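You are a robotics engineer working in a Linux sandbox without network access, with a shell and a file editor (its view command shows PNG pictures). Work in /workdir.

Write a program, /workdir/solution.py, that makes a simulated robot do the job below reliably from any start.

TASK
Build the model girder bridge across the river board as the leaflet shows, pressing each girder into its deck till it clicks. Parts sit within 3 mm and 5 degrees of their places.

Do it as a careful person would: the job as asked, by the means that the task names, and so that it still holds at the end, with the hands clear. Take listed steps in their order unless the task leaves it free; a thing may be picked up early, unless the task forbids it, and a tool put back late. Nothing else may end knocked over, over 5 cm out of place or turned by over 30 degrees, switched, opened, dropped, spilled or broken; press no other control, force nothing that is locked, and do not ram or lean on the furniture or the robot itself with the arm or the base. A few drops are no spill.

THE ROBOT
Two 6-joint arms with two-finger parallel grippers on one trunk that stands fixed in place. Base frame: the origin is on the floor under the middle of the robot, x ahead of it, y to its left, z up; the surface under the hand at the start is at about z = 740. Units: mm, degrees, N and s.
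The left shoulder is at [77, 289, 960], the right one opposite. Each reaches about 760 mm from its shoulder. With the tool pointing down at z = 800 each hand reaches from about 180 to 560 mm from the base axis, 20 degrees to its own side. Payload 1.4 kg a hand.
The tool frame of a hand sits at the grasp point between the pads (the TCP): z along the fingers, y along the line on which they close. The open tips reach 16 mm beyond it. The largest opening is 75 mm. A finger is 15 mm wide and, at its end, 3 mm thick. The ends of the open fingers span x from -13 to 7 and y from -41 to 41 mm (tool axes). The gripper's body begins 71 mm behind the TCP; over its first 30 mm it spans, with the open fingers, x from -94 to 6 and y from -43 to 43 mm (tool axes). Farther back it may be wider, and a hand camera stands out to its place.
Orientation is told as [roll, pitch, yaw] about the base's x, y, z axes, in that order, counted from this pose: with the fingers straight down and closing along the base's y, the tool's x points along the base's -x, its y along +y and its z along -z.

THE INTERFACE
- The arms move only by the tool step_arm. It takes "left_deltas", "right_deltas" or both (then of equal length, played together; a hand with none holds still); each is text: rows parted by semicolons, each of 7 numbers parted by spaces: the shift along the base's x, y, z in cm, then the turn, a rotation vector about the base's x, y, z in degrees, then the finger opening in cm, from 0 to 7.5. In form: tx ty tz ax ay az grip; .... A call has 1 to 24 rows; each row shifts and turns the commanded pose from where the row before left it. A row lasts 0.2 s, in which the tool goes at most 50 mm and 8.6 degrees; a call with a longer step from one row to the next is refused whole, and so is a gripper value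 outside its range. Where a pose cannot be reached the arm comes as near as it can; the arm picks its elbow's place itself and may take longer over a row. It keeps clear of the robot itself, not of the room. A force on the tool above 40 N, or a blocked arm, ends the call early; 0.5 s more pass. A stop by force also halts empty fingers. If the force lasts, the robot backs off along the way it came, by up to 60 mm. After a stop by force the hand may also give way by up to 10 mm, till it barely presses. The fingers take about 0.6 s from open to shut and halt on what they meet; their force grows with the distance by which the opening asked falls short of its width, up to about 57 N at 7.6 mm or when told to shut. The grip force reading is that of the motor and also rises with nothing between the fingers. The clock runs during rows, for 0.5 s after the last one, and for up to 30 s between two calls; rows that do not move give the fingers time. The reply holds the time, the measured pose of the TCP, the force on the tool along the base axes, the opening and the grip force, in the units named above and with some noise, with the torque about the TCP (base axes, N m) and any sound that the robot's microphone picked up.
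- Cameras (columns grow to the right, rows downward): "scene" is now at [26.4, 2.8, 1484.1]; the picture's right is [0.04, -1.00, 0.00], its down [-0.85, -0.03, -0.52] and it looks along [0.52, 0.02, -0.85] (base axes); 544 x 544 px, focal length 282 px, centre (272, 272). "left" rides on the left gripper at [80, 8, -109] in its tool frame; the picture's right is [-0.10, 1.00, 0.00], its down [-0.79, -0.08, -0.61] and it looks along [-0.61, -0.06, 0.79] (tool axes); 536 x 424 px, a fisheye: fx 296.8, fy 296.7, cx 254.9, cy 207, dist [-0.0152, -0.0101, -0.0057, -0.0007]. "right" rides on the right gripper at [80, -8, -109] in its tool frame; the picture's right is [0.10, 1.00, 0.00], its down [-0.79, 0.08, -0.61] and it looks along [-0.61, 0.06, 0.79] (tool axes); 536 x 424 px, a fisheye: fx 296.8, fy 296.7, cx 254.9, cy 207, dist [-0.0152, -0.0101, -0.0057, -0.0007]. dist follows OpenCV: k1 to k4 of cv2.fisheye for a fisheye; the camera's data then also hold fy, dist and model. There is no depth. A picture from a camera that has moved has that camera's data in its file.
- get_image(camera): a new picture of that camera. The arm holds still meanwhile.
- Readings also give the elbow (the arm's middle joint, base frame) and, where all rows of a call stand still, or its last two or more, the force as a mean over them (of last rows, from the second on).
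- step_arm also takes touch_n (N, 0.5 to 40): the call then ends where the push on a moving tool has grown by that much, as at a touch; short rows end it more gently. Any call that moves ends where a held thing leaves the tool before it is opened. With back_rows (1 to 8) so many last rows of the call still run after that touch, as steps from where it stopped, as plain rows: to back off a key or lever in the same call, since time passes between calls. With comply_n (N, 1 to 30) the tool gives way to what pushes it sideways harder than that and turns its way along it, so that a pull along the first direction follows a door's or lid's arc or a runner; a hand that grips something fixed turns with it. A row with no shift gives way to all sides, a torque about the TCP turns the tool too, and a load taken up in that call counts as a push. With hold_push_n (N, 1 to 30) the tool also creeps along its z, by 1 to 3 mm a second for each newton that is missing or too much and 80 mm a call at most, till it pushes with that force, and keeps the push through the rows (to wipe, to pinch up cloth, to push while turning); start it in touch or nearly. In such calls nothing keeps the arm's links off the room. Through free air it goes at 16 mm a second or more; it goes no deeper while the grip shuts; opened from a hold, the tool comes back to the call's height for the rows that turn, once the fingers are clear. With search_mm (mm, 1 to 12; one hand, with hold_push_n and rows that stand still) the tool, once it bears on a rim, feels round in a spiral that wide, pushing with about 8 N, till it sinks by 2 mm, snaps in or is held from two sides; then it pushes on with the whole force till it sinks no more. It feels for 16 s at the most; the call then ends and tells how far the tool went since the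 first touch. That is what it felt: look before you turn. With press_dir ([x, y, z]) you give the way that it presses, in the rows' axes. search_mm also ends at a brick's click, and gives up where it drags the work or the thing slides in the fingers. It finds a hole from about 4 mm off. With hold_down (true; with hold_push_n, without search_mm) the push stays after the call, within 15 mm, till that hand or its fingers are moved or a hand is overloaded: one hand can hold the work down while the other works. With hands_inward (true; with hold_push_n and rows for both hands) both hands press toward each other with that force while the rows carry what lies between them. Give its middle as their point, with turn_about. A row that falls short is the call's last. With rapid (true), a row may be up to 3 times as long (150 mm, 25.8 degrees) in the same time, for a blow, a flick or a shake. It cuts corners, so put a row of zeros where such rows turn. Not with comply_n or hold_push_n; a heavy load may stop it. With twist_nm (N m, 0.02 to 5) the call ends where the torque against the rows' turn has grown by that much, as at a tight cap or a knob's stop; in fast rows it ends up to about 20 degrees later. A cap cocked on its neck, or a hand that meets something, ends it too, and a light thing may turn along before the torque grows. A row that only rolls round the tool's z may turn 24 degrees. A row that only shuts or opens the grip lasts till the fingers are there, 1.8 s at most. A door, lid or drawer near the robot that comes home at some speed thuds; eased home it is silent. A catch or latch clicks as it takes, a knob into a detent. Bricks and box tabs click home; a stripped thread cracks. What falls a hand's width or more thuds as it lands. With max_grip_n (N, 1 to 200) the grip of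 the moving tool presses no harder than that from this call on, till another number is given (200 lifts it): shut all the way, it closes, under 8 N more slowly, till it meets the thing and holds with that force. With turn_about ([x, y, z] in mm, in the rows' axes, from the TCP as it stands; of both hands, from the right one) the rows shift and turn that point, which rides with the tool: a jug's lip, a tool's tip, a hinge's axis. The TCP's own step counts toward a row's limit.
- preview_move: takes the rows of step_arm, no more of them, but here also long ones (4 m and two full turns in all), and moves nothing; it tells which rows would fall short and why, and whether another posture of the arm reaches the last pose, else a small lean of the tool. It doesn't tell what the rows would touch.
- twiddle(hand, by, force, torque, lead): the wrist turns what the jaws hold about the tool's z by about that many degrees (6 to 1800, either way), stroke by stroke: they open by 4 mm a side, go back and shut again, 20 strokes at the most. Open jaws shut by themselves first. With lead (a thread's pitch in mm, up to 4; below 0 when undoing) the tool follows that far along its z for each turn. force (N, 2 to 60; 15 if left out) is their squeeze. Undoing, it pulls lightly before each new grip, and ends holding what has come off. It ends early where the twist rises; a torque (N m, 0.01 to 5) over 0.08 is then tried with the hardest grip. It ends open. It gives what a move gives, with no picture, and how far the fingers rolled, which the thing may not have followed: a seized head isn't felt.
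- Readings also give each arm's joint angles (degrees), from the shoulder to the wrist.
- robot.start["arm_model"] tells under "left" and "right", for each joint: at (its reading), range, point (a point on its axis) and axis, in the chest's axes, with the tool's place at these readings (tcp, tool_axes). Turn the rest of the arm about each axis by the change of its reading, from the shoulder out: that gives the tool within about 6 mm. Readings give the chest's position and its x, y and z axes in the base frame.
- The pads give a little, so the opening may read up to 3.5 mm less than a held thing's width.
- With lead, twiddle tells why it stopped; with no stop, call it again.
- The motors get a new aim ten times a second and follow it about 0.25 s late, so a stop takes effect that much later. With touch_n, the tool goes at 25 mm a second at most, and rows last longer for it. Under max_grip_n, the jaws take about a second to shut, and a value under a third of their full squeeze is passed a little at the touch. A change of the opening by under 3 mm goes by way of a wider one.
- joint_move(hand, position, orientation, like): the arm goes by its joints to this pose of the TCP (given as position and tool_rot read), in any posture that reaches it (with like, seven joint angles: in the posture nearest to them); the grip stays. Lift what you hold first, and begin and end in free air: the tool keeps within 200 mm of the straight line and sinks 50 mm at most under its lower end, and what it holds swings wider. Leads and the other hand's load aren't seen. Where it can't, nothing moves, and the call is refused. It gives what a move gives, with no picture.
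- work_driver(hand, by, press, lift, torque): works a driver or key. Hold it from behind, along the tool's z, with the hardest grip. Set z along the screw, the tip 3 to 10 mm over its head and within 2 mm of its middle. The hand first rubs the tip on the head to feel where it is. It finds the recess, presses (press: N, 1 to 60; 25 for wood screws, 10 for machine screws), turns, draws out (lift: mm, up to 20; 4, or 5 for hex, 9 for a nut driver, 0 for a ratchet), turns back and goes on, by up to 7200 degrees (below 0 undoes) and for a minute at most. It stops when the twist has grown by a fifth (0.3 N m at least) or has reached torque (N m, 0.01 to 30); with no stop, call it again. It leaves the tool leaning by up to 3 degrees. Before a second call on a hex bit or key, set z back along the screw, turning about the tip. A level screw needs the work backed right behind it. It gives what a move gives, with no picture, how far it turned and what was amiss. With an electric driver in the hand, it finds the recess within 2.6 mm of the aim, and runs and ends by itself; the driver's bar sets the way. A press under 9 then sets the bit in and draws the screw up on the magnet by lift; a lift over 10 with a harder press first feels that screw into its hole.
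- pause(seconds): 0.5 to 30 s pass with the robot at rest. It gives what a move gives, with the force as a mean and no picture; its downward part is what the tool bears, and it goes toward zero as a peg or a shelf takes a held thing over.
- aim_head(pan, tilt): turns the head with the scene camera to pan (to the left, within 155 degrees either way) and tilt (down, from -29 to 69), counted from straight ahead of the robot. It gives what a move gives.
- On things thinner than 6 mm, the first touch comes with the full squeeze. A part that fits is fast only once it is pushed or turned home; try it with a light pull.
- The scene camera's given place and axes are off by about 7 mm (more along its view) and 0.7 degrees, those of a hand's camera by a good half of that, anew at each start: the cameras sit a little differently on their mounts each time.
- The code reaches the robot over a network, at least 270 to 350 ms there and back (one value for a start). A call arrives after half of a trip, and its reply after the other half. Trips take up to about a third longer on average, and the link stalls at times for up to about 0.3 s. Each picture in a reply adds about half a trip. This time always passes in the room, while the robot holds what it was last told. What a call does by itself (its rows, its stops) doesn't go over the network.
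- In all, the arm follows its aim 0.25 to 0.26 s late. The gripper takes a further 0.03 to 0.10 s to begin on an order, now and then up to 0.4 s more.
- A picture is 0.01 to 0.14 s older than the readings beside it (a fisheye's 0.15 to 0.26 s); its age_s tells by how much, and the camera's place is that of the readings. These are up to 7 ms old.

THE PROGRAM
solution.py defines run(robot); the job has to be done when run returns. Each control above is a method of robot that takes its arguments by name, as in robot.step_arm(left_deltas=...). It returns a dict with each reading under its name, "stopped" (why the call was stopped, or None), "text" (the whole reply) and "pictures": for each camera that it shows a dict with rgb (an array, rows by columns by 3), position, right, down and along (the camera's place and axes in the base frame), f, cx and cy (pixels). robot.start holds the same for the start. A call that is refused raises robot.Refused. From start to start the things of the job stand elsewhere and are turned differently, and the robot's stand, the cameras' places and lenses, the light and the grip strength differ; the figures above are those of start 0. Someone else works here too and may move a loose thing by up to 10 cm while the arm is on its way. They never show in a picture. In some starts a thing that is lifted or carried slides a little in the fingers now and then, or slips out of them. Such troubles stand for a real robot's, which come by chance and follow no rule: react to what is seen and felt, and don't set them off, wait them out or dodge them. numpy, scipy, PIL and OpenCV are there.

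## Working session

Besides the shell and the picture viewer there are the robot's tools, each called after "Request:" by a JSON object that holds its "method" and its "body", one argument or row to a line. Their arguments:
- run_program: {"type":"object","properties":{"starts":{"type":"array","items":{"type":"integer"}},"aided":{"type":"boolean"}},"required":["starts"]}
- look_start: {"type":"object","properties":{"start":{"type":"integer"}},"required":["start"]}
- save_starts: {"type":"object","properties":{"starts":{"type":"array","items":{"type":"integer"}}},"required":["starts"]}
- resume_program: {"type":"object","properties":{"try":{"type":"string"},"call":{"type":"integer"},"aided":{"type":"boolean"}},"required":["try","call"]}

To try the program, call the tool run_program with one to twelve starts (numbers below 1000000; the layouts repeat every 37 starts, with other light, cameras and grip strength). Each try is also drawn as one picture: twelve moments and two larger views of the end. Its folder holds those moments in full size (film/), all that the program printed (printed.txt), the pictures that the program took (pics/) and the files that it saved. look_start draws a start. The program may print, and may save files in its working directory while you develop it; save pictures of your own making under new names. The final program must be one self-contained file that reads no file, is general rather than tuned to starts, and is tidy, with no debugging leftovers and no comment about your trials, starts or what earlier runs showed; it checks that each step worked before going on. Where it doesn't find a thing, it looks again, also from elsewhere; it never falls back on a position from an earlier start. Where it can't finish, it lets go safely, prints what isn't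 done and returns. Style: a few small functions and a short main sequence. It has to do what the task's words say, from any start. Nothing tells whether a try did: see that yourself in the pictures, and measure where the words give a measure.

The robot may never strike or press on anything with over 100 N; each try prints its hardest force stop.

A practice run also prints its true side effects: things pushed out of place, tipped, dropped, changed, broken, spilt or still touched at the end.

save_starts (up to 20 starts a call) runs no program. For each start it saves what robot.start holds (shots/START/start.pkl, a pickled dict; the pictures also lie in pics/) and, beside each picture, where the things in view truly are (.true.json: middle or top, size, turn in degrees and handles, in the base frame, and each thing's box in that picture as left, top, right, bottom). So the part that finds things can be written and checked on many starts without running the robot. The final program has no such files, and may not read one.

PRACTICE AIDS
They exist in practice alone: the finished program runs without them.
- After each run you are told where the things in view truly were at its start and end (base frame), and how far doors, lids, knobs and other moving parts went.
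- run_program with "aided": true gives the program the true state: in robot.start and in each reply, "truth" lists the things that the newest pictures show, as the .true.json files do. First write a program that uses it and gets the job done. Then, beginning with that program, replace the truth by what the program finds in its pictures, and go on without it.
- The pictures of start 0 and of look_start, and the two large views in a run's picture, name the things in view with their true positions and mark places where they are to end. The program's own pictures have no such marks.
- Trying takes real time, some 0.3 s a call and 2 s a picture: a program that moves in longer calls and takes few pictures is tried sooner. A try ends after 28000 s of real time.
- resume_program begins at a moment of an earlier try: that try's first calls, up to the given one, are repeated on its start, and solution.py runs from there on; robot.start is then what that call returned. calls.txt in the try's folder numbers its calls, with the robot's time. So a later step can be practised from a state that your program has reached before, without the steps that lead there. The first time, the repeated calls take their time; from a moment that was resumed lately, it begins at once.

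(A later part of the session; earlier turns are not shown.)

```bash
cd /workdir && sed -n '269,293p' runs/026_start26/log.txt | cut -c1-200; sed -n '267,290p;338,356p' runs/026_start9/log.txt | cut -c1-200
```

```text
== install deck [0 92 76] call 312 t 518.0 cpu 105
  take deck left 77 2.4 [0 -15 12.5] [0 0.9 -0.3] [0 -0.3 -0.9]
  swing right 315 at [270 -440 975] miss [-1 0.5 2.1 0.4 -0.1 0.2] q [-34 8 7 71 3 1]
  swing left 318 at [405.7 24 819.3] miss [1.3 -0.2 -4.4 0.1 -0.2 -0.2] q [-35 41 -6 43 -18 49]
  #319 deck ok 0.54/80 0.58/99 0.73/183 0.73/183 0.62/97 0.53/70 0.73/182 0.73/183 0.73/183 d[-2.2 0.4 0 0.3 0.3 -0.1] err[-12.4 -1.7 0.7 -1.5]
  move left 320 calls 1 miss [-0.1 0.1 0.7 -0.1 -0.2 0.6] F [0.6 -0.2 2.1] q3 -6
  #321 deck ok 0.67/175 0.67/176 0.67/176 d[-0.6 0.1 0.4 0 0.2 0] err[-12.5 -1.7 0.8 -1.5]
  move left 322 calls 1 miss [0.5 1 0.4 -0.2 0.3 0.1] F [-5 4 2.4] q3 -6
  #323 deck ok 0.60/146 0.60/147 0.60/146 d[-0.5 0.2 0.4 0 0.1 0] err[-12.6 -1.6 0.9 -1.5]
  move left 325 calls 2 miss [0.6 -0.9 0.8 -0.2 -0.2 -0.1] F [-2.3 1.7 0.1] q3 -7
  #328 deck ok 0.62/178 0.62/179 0.62/179 d[-1.2 1.7 0.5 0 -0.3 -0.3] err[-10.7 -0.7 1.8 -1.8]
  swing left 330 at [536.5 210.9 865] miss [1.5 -0.3 -4.2 -0.1 -0.2 -0.2] q [-7 55 -41 74 -21 76]
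  swing right 333 at [346.1 111.4 974.2] miss [0.1 0.2 -0.3 0.1 -0.3 -0.3] q [59 19 4 17 -16 18]
  #334 river board ok 0.54/138 0.55/140 0.54/138 0.41/-14 0.25/-188 0.55/141 0.55/139 0.55/141 0.55/142 d[-0.9 0.7 -1.8 0.3 0.3 0.1] err[-6.4 -6.7 0.5 -1]
  #334 deck NO 0.29/-2 0.29/-1 0.23/-24 d[0 0 0 0 0 0] err
Trying again: the deck is not where it was.
   TRUTH [([539.0, 229.0, 858.0], -86.0, 0), ([552.0, 45.0, 823.0], -87.0, 0)]
   TRUTH [([540.0, 229.0, 883.0], -86.0, 0), ([552.0, 45.0, 823.0], -87.0, 0)]
== install deck [0 92 76] call 336 t 567.9 cpu 111
  swing right 339 at [270 -440 975] miss [-0.4 -0.7 0.1 0.1 0.3 0.4] q [-34 7 7 71 4 1]
  swing left 341 at [536.4 211 865] miss [1.4 -0.4 1.9 0 0.1 0.1] q [-7 55 -39 72 -22 76]
  swing right 344 at [346.1 111.4 968.2] miss [1.3 0.9 1.1 0 -0.2 -0.4] q [59 19 6 15 -15 18]
  #345 river board ok 0.55/144 0.48/63 0.55/147 0.55/149 0.24/-203 0.55/145 0.55/147 0.55/147 0.55/150 d[-0.1 1.4 0.3 0.3 0.1 0.1] err[-6.4 -6.6 0.5 -0.9]
  #345 deck NO 0.29/-3 0.29/-3 0.22/-27 d[0 0 0 0 0 0] err
Trying again: the deck is not where it was.
== install deck [0 -92 76] call 321 t 541.6 cpu 103
  take deck right 143 3.5 [0 15 12.5] [0 0.9 0.3] [0 0.3 -0.9]
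  swing right 323 at [435.5 -181.9 820.5] miss [1.6 0.1 -0.9 0.7 -0.3 -0.4] q [4 33 16 41 18 93]
  #324 deck ok 0.64/138 0.64/138 0.48/42 0.50/39 0.49/24 0.47/37 0.64/138 0.64/138 0.64/138 d[-3.8 -0.5 -0.7 -0.1 0.7 -0.3] err[12.4 -0.7 0.4 0.1]
  move right 325 calls 1 miss [-0.6 0.8 -0.3 0.2 0 0.3] F [0 -0.2 2.2] q3 18
  #326 deck ok 0.54/111 0.54/111 0.54/112 d[-0.8 1.5 0 0 0 0.2] err[12.3 -0.6 0.4 0]
  move right 327 calls 1 miss [1 0.2 -0.4 -0.1 0 0] F [-1.6 -0.6 1.9] q3 19
  #328 deck ok 0.49/67 0.49/67 0.49/67 d[-0.1 -0.1 -0.1 -0.1 0 0] err[12.3 -0.6 0.4 0]
  move right 329 calls 1 miss [1.1 0.2 0.6 -0.1 0 0] F [-3.2 -0.3 1.4] q3 19
  #332 deck ok 0.46/70 0.47/71 0.46/71 d[0.2 0.6 0.6 0.1 0 -0.2] err[12.5 -0.5 0.3 0]
  swing right 334 at [554.1 -159.1 865.9] miss [0.1 0.3 -2.4 0 0 0.2] q [6 55 -34 69 18 97]
  swing left 337 at [460.6 -131.6 931] miss [0.2 0 -1.4 -0.2 0 0.7] q [-51 39 -16 19 16 -12]
  #338 river board ok 0.58/117 0.57/117 0.05/-246 0.57/118 0.06/-241 0.07/-269 0.57/118 0.57/118 0.57/118 d[1.1 -1.2 0.5 -0.1 -0.2 0.2] err[12 -1.2 0.3 0.1]
  #338 deck NO 0.28/-7 0.28/-8 0.17/-53 d[0 0 0 0 0 0] err
Trying again: the deck is not where it was.
   TRUTH [([541.0, -171.0, 856.0], -92.0, 1), ([429.0, 38.0, 760.0], -92.0, 0)]
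   TRUTH [([539.0, -172.0, 875.0], -92.0, 1), ([429.0, 38.0, 760.0], -92.0, 0)]
== install deck [0 -92 76] call 340 t 579.9 cpu 109
  swing left 343 at [270 440 975] miss [-0.4 -0.9 1.4 -0.4 0 -0.2] q [34 4 12 74 0 2]
  swing right 345 at [554.4 -159.1 865.9] miss [0.5 0.4 -4.2 0.1 0 0.3] q [6 55 -35 70 18 97]
  swing left 348 at [460.4 -131.8 932.8] miss [-0.6 -0.1 -0.8 0.1 0 0.4] q [-51 39 -16 19 16 -13]
  #349 river board ok 0.16/-229 0.58/122 0.50/60 0.58/122 0.05/-300 0.58/122 0.58/123 0.58/123 0.58/122 d[0.6 -1.1 0.4 -0.1 -0.1 0] err[12 -1.3 0.3 0.1]
  #349 deck NO 0.29/-3 0.29/-3 0.18/-47 d[0 0 0 0 0 0] err
Trying again: the deck is not where it was.
== install deck [0 -92 76] call 406 t 729.1 cpu 126
  swing left 409 at [270 440 975] miss [-1.3 0.6 2 -0.5 0 -0.4] q [34 4 12 74 0 2]
  swing right 411 at [554.6 -159.4 865.9] miss [0 -0.3 -3.4 0 0.1 0] q [6 55 -36 70 18 96]
  swing left 414 at [461.3 -131.5 932] miss [0.4 -0.5 -2.2 -0.2 -0.2 0.7] q [-51 39 -16 20 16 -12]
  #415 river board ok 0.58/122 0.58/122 0.16/-186 0.21/-169 0.54/87 0.58/122 0.58/123 0.58/122 0.58/123 d[0.4 -0.6 0.4 0 -0.1 0] err[12 -1.5 0.3 0.2]
  #415 deck ok 0.30/0 0.30/0 0.17/-50 d[-0.8 0.1 0.1 0 0 0.1] err[12.1 -0.3 -0.1 0.3]
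  #417 river board ok 0.58/203 0.58/202 0.58/202 d[0.2 -0.1 0.1 0 0 0] err[12.1 -1.4 0.3 0.3]
  #418 river board ok 0.64/66 0.64/68 0.65/68 d[-0.3 0.1 -2.3 0 0.1 0] err[12.1 -1.4 0.3 0.3]
  #417 deck ok 0.27/-10 0.31/2 0.32/7 d[-0.3 0.8 -0.7 0.1 -2.2 0.5] err[12.3 -1 0.9 0.7]
  #418 deck NO 0.28/-9 0.29/-5 0.30/1 d[0 0 0 0 0 0] err
   miss 418 [0.4 0.6 20 0.3 -2.3 0.4] [-6.1 -0.7 0.1]
  move right 419 calls 1 miss [-0.1 -0.9 0.4 -0.1 0.3 -0.1] F [-6.2 -0.4 -0.3] q3 -38
  move right 420 calls 1 miss [-0.3 -0.5 -0.7 0 0.1 0.1] F [-2.9 0.1 0.5] q3 -38
  move right 421 calls 1 miss [0.4 -0.2 1.6 0.1 -0.5 0.2] F [2.9 0.7 0.1] q3 -39
  #423 river board ok 0.58/172 0.58/172 0.58/172 d[0.2 0.1 0 0 0 0] err[12.1 -1.4 0.3 0.3]
  #423 deck NO 0.30/-1 0.30/0 0.31/2 d[0 0 0 0 0 0] err
Trying again: the deck is not where it was.
   TRUTH [([542.0, -172.0, 825.0], -92.0, 3), ([429.0, 38.0, 760.0], -92.0, 0)]
Traceback (most recent call last):
```

```bash
cd /workdir && python - <<'E'
import cv2,numpy as np
ims=[cv2.resize(cv2.imread('runs/026_start%d/o%03d.jpg'%a),(800,633),interpolation=cv2.INTER_AREA) for a in ((26,334),(9,338),(9,332),(9,418))]
cv2.imwrite('v/a.png',np.vstack([np.hstack(ims[:2]),np.hstack(ims[2:])]))
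E
```

```text
(no output)
```

View /workdir/v/a.png

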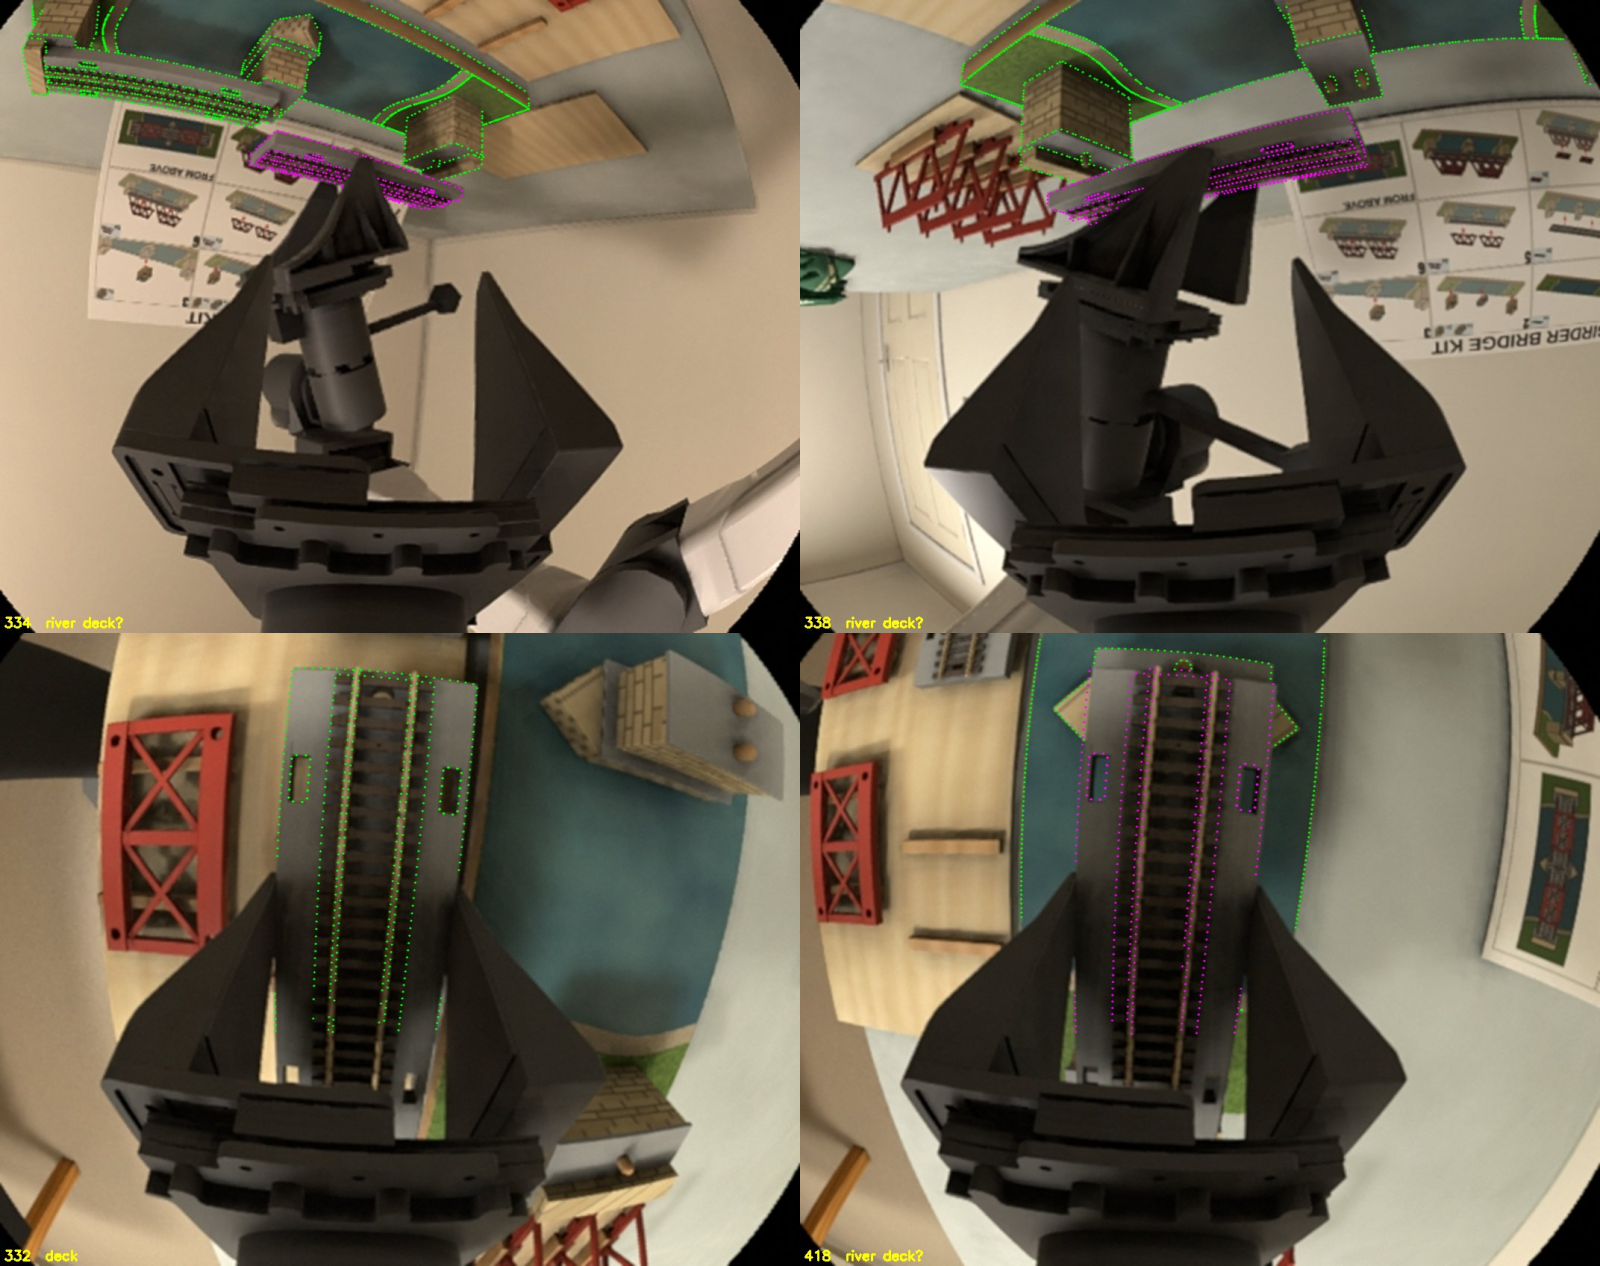

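```bash
cd /workdir; ls; wc -l src/*; ls runs | tail -12
```

```text
build.sh
crop.py
dev
pics
runs
shots
solution.py
src
start0
v
   85 src/10_geometry.py
  215 src/20_shapes.py
  132 src/30_pictures.py
  139 src/40_filter.py
  253 src/50_arms.py
  122 src/60_site.py
  162 src/65_seeing.py
   44 src/70_plan.py
  223 src/80_skills.py
   57 src/85_boards.py
   72 src/87_mishaps.py
   88 src/90_job.py
 1592 total
024_start1
024_start24
024_start26
024_start5
025_start24
025_start26
025_start31
025_start9
026_start10
026_start26
026_start31
026_start9
```

```bash
cd /workdir; cat src/10_geometry.py src/20_shapes.py src/30_pictures.py
```

```text
"""Builds the model girder bridge.

One filter holds the places of all parts and the errors of both arms and all cameras; every picture refines it by
matching the edges of the parts' known shapes. Lengths are in mm, angles in degrees. The frame of a part has x across
the bridge, y along it and z up from the middle of its foot.
"""
import itertools
from contextlib import suppress
from functools import lru_cache

import cv2
import numpy as np
from numpy.linalg import inv, norm
from scipy.linalg import block_diag
from scipy.ndimage import gaussian_filter1d
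from scipy.spatial import ConvexHull
from scipy.spatial.transform import Rotation

TABLE = 740.
SIGNS = (-1, 1)
DOWN = np.diag([-1., 1, -1])
RANDOM = np.random.default_rng(0)


class Trouble(Exception):
    """A step did not work."""


# ---------------------------------------------------------------- geometry

def spin(axes, angles):
    return Rotation.from_euler(axes, angles, degrees=True).as_matrix()


def pose(shift=(0, 0, 0), turn=np.eye(3)):
    """A pose as a 4 x 4 matrix, or a stack of them."""
    result = np.zeros(np.broadcast_shapes(np.shape(shift)[:-1], turn.shape[:-2]) + (4, 4))
    result[..., :3, :3], result[..., :3, 3], result[..., 3, 3] = turn, shift, 1
    return result


def flat(x, y, z, yaw=0):
    return pose((x, y, z), spin('z', yaw))


def raised(place, height):
    return pose((0, 0, height)) @ place


def carry(place, points):
    return np.asarray(points, float) @ place[:3, :3].T + place[:3, 3]


def unit(vectors):
    return vectors / (norm(vectors, axis=-1, keepdims=True) + 1e-12)


def yaw_of(place):
    return np.degrees(np.arctan2(place[1, 0], place[0, 0]))


def twist(change):
    return pose(change[:3], Rotation.from_rotvec(change[3:], degrees=True).as_matrix())


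def gap(start, end):
    """The shift and the rotation vector, in the outer axes, that lead from one pose to the other."""
    turn = Rotation.from_matrix(end[:3, :3] @ start[:3, :3].T).as_rotvec(degrees=True)
    return np.r_[end[:3, 3] - start[:3, 3], turn]


def backed(tool, way):
    return tool @ pose((0, 0, -way))


def grid(*values):
    return np.array(list(itertools.product(*values)), float)


def adjoint(place):
    """Turns a small motion in a frame's own axes into one about the outer origin."""
    turn = place[:3, :3]
    return np.block([[turn, np.radians(np.cross(place[:3, 3], turn.T)).T], [np.zeros((3, 3)), turn]])


# ---------------------------------------------------------------- shapes

# Per material, measured against the table top: log red/green, log blue/green, log brightness and log texture,
# first their means and then their spreads.
MATERIALS = {
    'other': (0, 0, -.3, -3.5, .4, .4, .9, 1.2),
    'table': (0, 0, -.05, -5.5, .02, .03, .3, .6),
    'wood': (.15, -.23, -.03, -5.3, .045, .08, .3, .8),
    'grass': (-.17, -.56, -.48, -4, .04, .08, .3, .5),
    'water': (-.26, .07, -.55, -5.1, .06, .06, .35, .6),
    'sand': (.09, -.13, -.08, -4.5, .04, .07, .3, .5),
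    'timber': (.21, -.31, -.5, -3.7, .08, .12, .4, .7),
    'stone': (.13, -.21, -.32, -3.5, .035, .06, .35, .55),
    'grey': (.02, .02, -.21, -4.6, .025, .035, .25, .9),
    'track': (.09, -.06, -.75, -2.1, .06, .08, .4, .5),
    'brass': (.12, -.12, -.35, -2.1, .05, .08, .4, .4),
    'hole': (.1, -.05, -1, -2.3, .25, .15, .6, .7),
    'red': (.92, -.21, -.7, -3.3, .18, .11, .4, .9),
    'black': (.03, .03, -1.1, -3.8, .12, .12, .45, .8),
}
PAINT = {name: number for number, name in enumerate(MATERIALS)}
COLOURS = np.array(list(MATERIALS.values()), np.float32)

# Cross sections of a finger in the tool frame: z, x of its back, y of its inner and of its outer face.
FINGER = np.array([(16, -5.1, 0, 1.1), (10, -12.1, 0, 2.6), (-12, -29.2, .4, 6.5), (-25, -40.4, 1.1, 11.9),
                   (-44, -60, 1.9, 19.7), (-54, -94, 2.3, 22.4), (-70, -94, 2.6, 23)])


class Solid:
    """A convex piece of a body."""

    def __init__(self, corners, side, top=None):
        self.corners = corners = np.array(corners, float)
        hull = ConvexHull(corners)
        self.planes = hull.equations[np.unique(hull.equations.round(4) + 0., axis=0, return_index=True)[1]]
        touch = np.abs(corners @ self.planes[:, :3].T + self.planes[:, 3]) < 1e-3
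        self.edges = [corners[[i, j]] for i, j in itertools.combinations(hull.vertices, 2)
                      if (touch[i] & touch[j]).sum() > 1]
        self.paint = np.where(self.planes[:, 2] > .99, PAINT[top or side], PAINT[side])
        self.triangles = corners[hull.simplices]
        self.low, self.high = corners.min(0), corners.max(0)
        self.middle, self.radius = (self.low + self.high) / 2, norm(self.high - self.low) / 2


def prism(outline, low, high, *paints):
    return Solid([(x, y, z) for x, y in outline for z in (low, high)], *paints)


def block(x, y, width, length, low, high, *paints):
    return prism([(x + i * width / 2, y + j * length / 2) for i in SIGNS for j in SIGNS], low, high, *paints)


def bar(start, end, width):
    side = unit(np.subtract(end, start)) @ [[0, 1], [-1, 0]] * width / 2
    return [start + side, start - side, end + side, end - side]


def ring(x, y, radius):
    return [(x + radius * np.cos(a), y + radius * np.sin(a)) for a in np.radians(np.arange(0, 360, 45))]


def peg(x, y, z, height=9):
    levels = (3, 0), (3, height - 3), (1.6, height)
    return Solid([(*point, z + rise) for radius, rise in levels for point in ring(x, y, radius)], 'timber')


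def masonry(length, width, height):
    return [block(0, 0, length - 1.4, width - 2, 0, height - 3, 'stone'), block(0, 0, length, width, height - 3, height, 'grey')]


def river_shape():
    def strip(xs, sign, inner, outer, paint):
        shore = [(x, sign * y - 5.2 * np.sin(x / 20.2) * (y < 230)) for x in xs for y in (inner, outer)]
        return prism(shore, 19.99, 20.01, paint)

    cuts = np.linspace(-75, 75, 11)
    bands = (140.2, 152.5, 'sand'), (152.5, 230, 'grass')
    return ([block(0, 0, 150, 460, 1.4, 20, 'timber', 'water')]
            + [strip(xs, sign, *band) for xs in zip(cuts, cuts[1:]) for sign in SIGNS for band in bands]
            + [peg(22 * i, 182.6 * j, 20, 10) for i in SIGNS for j in (-1, 0, 1)])


def abutment_shape():
    return masonry(76, 40, 56) + [block(0, 11.5, 74.2, 15, 56, 66, 'stone'), peg(0, -6.5, 56)]


def footing_shape():
    points = [prism([(37.3 * i, 20), (37.3 * i, -20), (58 * i, 0)], 0, 17, 'stone') for i in SIGNS]
    return masonry(76, 42, 20) + points + [peg(22 * i, 0, 20) for i in SIGNS]


def pier_shape():
    return masonry(68, 34, 36) + [peg(0, 8.7 * i, 36) for i in SIGNS]


def deck_shape():
    return ([block(0, 0, 58, 183, 0, 10, 'grey'), block(0, 0, 30.2, 178, 10, 12, 'track')]
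            + [block(23.5 * i, 55 * j, 5.8, 14.8, 9.99, 10.01, 'hole') for i in SIGNS for j in SIGNS]
            + [block(8.7 * i, 0, 1.4, 182, 12, 15, 'brass') for i in SIGNS])


def girder_shape():
    def strut(foot, head):
        return Solid([(x, y, z) for y, z in bar((foot, 10.8), (head, 67.4), 4.4) for x in (-2, 2)], 'red')

    struts = (78.3, 52.5), (26, 51.7), (26.3, .3)
    return ([block(0, 0, 5, 170, 8, 14, 'red'), block(0, 0, 5, 107.4, 62, 73, 'red')]
            + [block(0, 55 * i, 5, 14, 0, 8, 'red') for i in SIGNS]
            + [block(0, 42 * i, 2.7, 2.7, 73, 80, 'red') for i in SIGNS]
            + [strut(foot * i, head * i) for foot, head in struts for i in SIGNS])


def bracing_shape():
    return ([block(23.65 * i, 0, 10.7, 100, 0, 8, 'red') for i in SIGNS]
            + [prism(ring(23.6 * i, 42 * j, 2.3), 7.99, 8.01, 'hole') for i in SIGNS for j in SIGNS]
            + [block(0, y, 36.6, 5.8, 1, 7, 'red') for y in (-47.1, 0, 47.1)]
            + [prism(bar((-18.3 * i, 1.8 * j), (18.3 * i, 45.5 * j), 3), 4, 5.5, 'red') for i in SIGNS for j in SIGNS])


def rack_shape():
    rails = [block(x + 5.6 * i, 0, 5, 80, 6, 20.5, 'wood') for x in (-75, -25, 25, 75) for i in SIGNS]
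    return [block(0, 0, 199, 189, 0, 6, 'wood')] + rails


@lru_cache
def hand_shape(opening):
    """A hand in the tool frame: twelve pieces of fingers, then the body and the camera."""
    def corners(sign, z, back, inner, outer):
        return [(x, sign * (opening / 2 + y), z) for x in (back, 6.5) for y in (inner, outer)]

    return ([Solid(corners(sign, *a) + corners(sign, *b), 'black')
             for a, b in zip(FINGER, FINGER[1:]) for sign in SIGNS]
            + [block(x, 0, 31, 90, -86, -68, 'black') for x in (-80, -49, -18)]
            + [block(-55, 0, 82, 62, -125, -86, 'black'), block(-44, 0, 80, 94, -200, -125, 'black'),
               block(28, 0, 84, 24, -125, -105, 'black'), block(86, 0, 36, 44, -135, -98, 'black')])


def link_shapes():
    """The forearm and the wrist, roughly, in the frames of their joints."""
    cube = grid(SIGNS, SIGNS, SIGNS) * 40
    return [Solid(np.vstack([cube, cube + (245, 0, 60)]), 'other')], [block(35, 0, 140, 70, -40, 80, 'black')]


def edge_points(solids, spacing):
    """Points along all edges, and the step from each to the next."""
    points, steps = [], []
    for start, end in (edge for solid in solids for edge in solid.edges):
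        count = int(norm(end - start) / spacing + .3)
        points += [start + (end - start) * (i + .5) / count for i in range(count)]
        steps += [(end - start) / max(count, 1)] * count
    return np.array(points), np.array(steps)


def face_points(solids, count=400):
    """Random points on the outer faces: place, normal times area, and material."""
    corners = np.concatenate([solid.triangles for solid in solids])
    areas = np.cross(corners[:, 1] - corners[:, 0], corners[:, 2] - corners[:, 0]) / 2
    owners = np.repeat(solids, [len(solid.triangles) for solid in solids])
    chosen = RANDOM.choice(len(corners), count, p=norm(areas, axis=1) / norm(areas, axis=1).sum())
    points = (RANDOM.dirichlet((1, 1, 1), count)[:, None] @ corners[chosen])[:, 0]
    faces = [(solid.planes @ np.r_[point, 1]).argmax() for solid, point in zip(owners[chosen], points)]
    normals = np.array([solid.planes[face, :3] for solid, face in zip(owners[chosen], faces)])
    paint = np.array([solid.paint[face] for solid, face in zip(owners[chosen], faces)])
    outside = np.c_[points + .005 * normals, np.ones(count)].T
    free = np.min([(solid.planes @ outside).max(0) for solid in solids], 0) > 0
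    return points[free], normals[free] * norm(areas, axis=1).sum() / count, paint[free]


def distance(points, solids):
    """How far points lie outside the solids, up to 30 mm."""
    result = np.full(points.shape[:-1], 30.)
    low, high = np.min([solid.low for solid in solids], 0), np.max([solid.high for solid in solids], 0)
    near = ((points > low - 30) & (points < high + 30)).all(-1)
    if near.any():
        points = np.c_[points[near], np.ones(near.sum())].T
        result[near] = np.min([(solid.planes @ points).max(0) for solid in solids if solid.high[2] - solid.low[2] > .1], 0)
    return np.minimum(result, 30)


def hand_skin():
    """Points all over the shut hand, and how each moves as it opens."""
    sections = np.vstack([FINGER, (FINGER[2:5] + FINGER[1:4]) / 2])
    finger = np.array([(x, y, z) for z, back, inner, outer in sections
                       for x in np.linspace(back, 6.5, 2 - int(back / 13)) for y in (inner, max(outer, 3))])
    rest = hand_shape(0)[12:]
    rest = np.unique(np.vstack([edge_points(rest, 22)[0]] + [solid.corners for solid in rest]), axis=0)
    jaws = np.repeat([.5, -.5, 0], [len(finger), len(finger), len(rest)])
    return np.vstack([finger, finger * (1, -1, 1), rest]), np.outer(jaws, (0, 1, 0))


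HAND_SKIN, HAND_JAWS = hand_skin()


def cast(eye, rays, bodies):
    """Where rays first meet the bodies: distance, material and the face's normal."""
    depth, paint, normal = np.full(len(rays), 1e9), np.zeros(len(rays), int), np.zeros((len(rays), 3))
    for body in bodies:
        place = body.pose()
        origin, ways = carry(inv(place), eye), rays @ place[:3, :3]
        for solid in body.solids:
            toward = solid.middle - origin
            outside = toward @ toward - solid.radius ** 2
            near = np.flatnonzero(ways @ toward > (np.sqrt(outside) if outside > 0 else -1e9))
            if len(near):
                rate = ways[near] @ solid.planes[:, :3].T + 1e-12
                reach = -(solid.planes @ np.r_[origin, 1]) / rate
                entries = np.where(rate < 0, reach, -1e9)
                entry, face = entries.max(1), entries.argmax(1)
                hit = (entry > 0) & (entry < np.where(rate > 0, reach, 1e9).min(1)) & (entry < depth[near])
                near, face = near[hit], face[hit]
                depth[near], paint[near] = entry[hit], solid.paint[face]
                normal[near] = solid.planes[face, :3] @ place[:3, :3].T
    return depth, paint, normal


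# ---------------------------------------------------------------- pictures

def camera_pose(picture):
    axes = np.array([picture['right'], picture['down'], picture['along']]).T
    return pose(picture['position'], Rotation.from_matrix(axes).as_matrix())


def sample(image, pixels):
    pixels = pixels.astype(np.float32)
    return cv2.remap(image, pixels[..., 0], pixels[..., 1], cv2.INTER_LINEAR, borderMode=cv2.BORDER_REPLICATE)


def likeness(colours, paint):
    """From 0 to 1: how well colours suit a material."""
    model = COLOURS[paint]
    return (1 + (((colours[..., :3] - model[..., :3]) / model[..., 4:7]) ** 2).sum(-1) / 6) ** -2.5


class View:
    """A picture with its lens, the place of its camera and its colours as measured against the table top."""

    def __init__(self, picture, camera, covers=()):
        self.lens, self.camera, self.place = picture, camera, camera.pose()
        self.centre = np.array([picture['cx'], picture['cy']])
        self.focal = np.array([picture['f'], picture.get('fy', picture['f'])])
        self.bend = [*picture['dist'][::-1], 1] if 'dist' in picture else None
        self.rgb = cv2.GaussianBlur(picture['rgb'].astype(np.float32), (0, 0), .6)
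        self.hidden = self.blind_spots(covers)
        logs, bright = np.log(self.rgb + 3), np.log(self.rgb.mean(2) + 3)
        grain = cv2.GaussianBlur(np.abs(bright - cv2.medianBlur(bright, 5)), (0, 0), 2.5)
        self.colours = np.dstack([logs[..., 0] - logs[..., 1], logs[..., 2] - logs[..., 1], bright, np.log(grain + 1e-3)])
        camera.tint = self.table_tint() if camera.tint is None else camera.tint
        self.colours -= np.float32([*camera.tint, np.percentile(bright[~self.hidden], 70), 0])

    def cover(self, mask, corners):
        """Marks the pixels of a convex shape whose corners are given in the camera's axes."""
        if corners[:, 2].min() > 0:
            cv2.fillConvexPoly(mask, cv2.convexHull(self.pixels(corners).round().astype(np.int32)), 1)

    def blind_spots(self, covers):
        """The pixels outside the lens's circle or behind the given solids of the camera's own hand."""
        hidden = np.zeros(self.rgb.shape[:2], np.uint8)
        hidden[[0, -1]] = hidden[:, [0, -1]] = 1
        hidden[cv2.blur(self.rgb.max(2), (3, 3)) < 6] = 1
        for solid in covers:
            self.cover(hidden, carry(inv(self.camera.local), solid.corners))
        if self.bend:
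            hidden[int(self.pixels(carry(inv(self.camera.local), (6.5, 0, -52)))[1]):] = 1
        return cv2.dilate(hidden, np.ones((7, 7), np.uint8)) > 0

    def table_tint(self):
        """The commonest colour where the picture shows the table top."""
        rows, columns = np.nonzero(~self.hidden & (self.colours[..., 2] > 4.2) & (self.colours[..., 2] < 5.5))
        x, y, _ = self.ground(np.c_[columns, rows], TABLE).T
        tints = cv2.blur(self.colours, (3, 3))[rows, columns, :2][(x > 330) & (x < 750) & (np.abs(y) < 650)]
        counts, reds, blues = np.histogram2d(*tints.T, bins=80, range=[(-.2, .3), (-.35, .2)])
        red, blue = np.unravel_index(cv2.GaussianBlur(counts, (0, 0), 2).argmax(), counts.shape)
        return np.median(tints[norm(tints - (reds[red], blues[blue]), axis=1) < .04], axis=0)

    def pixels(self, points):
        """Projects points given in the camera's axes."""
        radius = np.hypot(points[..., :1], points[..., 1:2]) + 1e-9
        if self.bend:
            angle = np.arctan2(radius, points[..., 2:])
            scale = angle * np.polyval(self.bend, np.minimum(angle, 1.3) ** 2) / radius
        else:
            scale = 1 / np.maximum(points[..., 2:], 1e-3)
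        return self.centre + self.focal * scale * points[..., :2]

    def project(self, points):
        return self.pixels(carry(inv(self.place), points))

    def rays(self, pixels):
        offset = (pixels - self.centre) / self.focal
        angle = radius = norm(offset, axis=-1, keepdims=True) + 1e-9
        for _ in range(8):
            angle = radius / np.polyval(self.bend, np.minimum(angle, 1.3) ** 2) if self.bend else np.arctan(radius)
        return np.concatenate([offset * np.sin(angle) / radius, np.cos(angle)], -1) @ self.place[:3, :3].T

    def ground(self, pixels, height):
        rays = self.rays(pixels)
        return self.place[:3, 3] + rays * (height - self.place[2, 3]) / np.minimum(rays[:, 2:], -1e-3)

    def index(self, pixels):
        column, row = np.moveaxis(np.clip(pixels + .5, 0, np.array(self.hidden.shape[::-1]) - 1).astype(int), -1, 0)
        return row, column

    def odds(self, bodies):
        """Per pixel and material: the odds of that material against any. The bodies' own pixels tell nothing."""
        deviation = (((self.colours[:, :, None] - COLOURS[:, :4]) / COLOURS[:, 4:]) ** 2).sum(-1)
        density = (1 + deviation / 6) ** -5 / COLOURS[:, 4:].prod(-1)
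        blank = self.hidden.astype(np.uint8)
        for body in [body for body in bodies if body.parent is not self.camera.parent]:
            for solid in body.solids:
                self.cover(blank, carry(inv(self.place) @ body.pose(), solid.corners))
        return np.where(blank[..., None], .6, density / density.mean(-1, keepdims=True)).astype(np.float32)

    def outline(self, body, bodies):
        """The visible points of a body where two materials meet, with their normals in the picture and the materials."""
        place = body.pose()
        points = carry(place, body.points)
        pixels = self.project(points)
        along = self.project(points + .1 * body.steps @ place[:3, :3].T) - pixels
        thinned = np.arange(len(points)) * .618 % 1 < norm(along, axis=1) * 10 / 3
        keep = thinned & ~self.hidden[self.index(pixels)]
        points, pixels, normals = points[keep], pixels[keep], unit(along[keep]) @ [[0, 1], [-1, 0]]
        eye = self.place[:3, 3]
        depth, paint, _ = cast(eye, self.rays(np.vstack([pixels - .03 * normals, pixels + .03 * normals])), bodies)
        paint = paint.reshape(2, -1).T
        keep = (np.abs(depth.reshape(2, -1).min(0) - norm(points - eye, axis=1)) < .6) & (paint[:, 0] != paint[:, 1])
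        return points[keep], normals[keep], paint[keep]

    def edges(self, points, normals, paint, reach):
        """Along each normal, in half pixels: where edges lie, and how well each suits the expected materials."""
        offsets = np.arange(-reach - 3, reach + 3.1, .5)
        lines = self.project(points)[:, None] + offsets[:, None] * normals[:, None]
        aside = (normals @ [[0, 1.5], [-1.5, 0]])[:, None]
        left, middle, right = (sample(self.rgb, lines + i * aside) for i in (-1, 0, 1))
        mean = (left + middle + right) / 3
        across, along = (np.sqrt(g.mean(-1) ** 2 + 3 * ((g - g.mean(-1, keepdims=True)) ** 2).sum(-1))
                         for g in (np.gradient(mean, .5, axis=1), (right - left) / 3))
        before, after = np.roll(across, 1, 1), np.roll(across, -1, 1)
        peak = (across > before) & (across >= after) & ~self.hidden[self.index(lines)]
        offsets = offsets + peak * .25 * (after - before) / np.maximum(2 * across - before - after, 1e-6)
        sharp = across ** 2 / (across ** 2 + 2 * along ** 2 + (.02 * (mean.mean(-1) + 12)) ** 2)
        colours = (sample(self.colours, lines + .7 * aside) + sample(self.colours, lines - .7 * aside)) / 2
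        suits = [np.where(side > 0, likeness(colours, side), 1) for side in (paint[:, :1], paint[:, 1:])]
        proper, swapped = (np.prod([np.maximum(np.roll(suit, 3 * i, 1), np.roll(suit, 5 * i, 1))
                                    for suit, i in zip(suits, order)], axis=0) for order in ((1, -1), (-1, 1)))
        return offsets[:, 6:-6], (peak * sharp * proper / np.sqrt(proper + swapped + 1e-9))[:, 6:-6]
```

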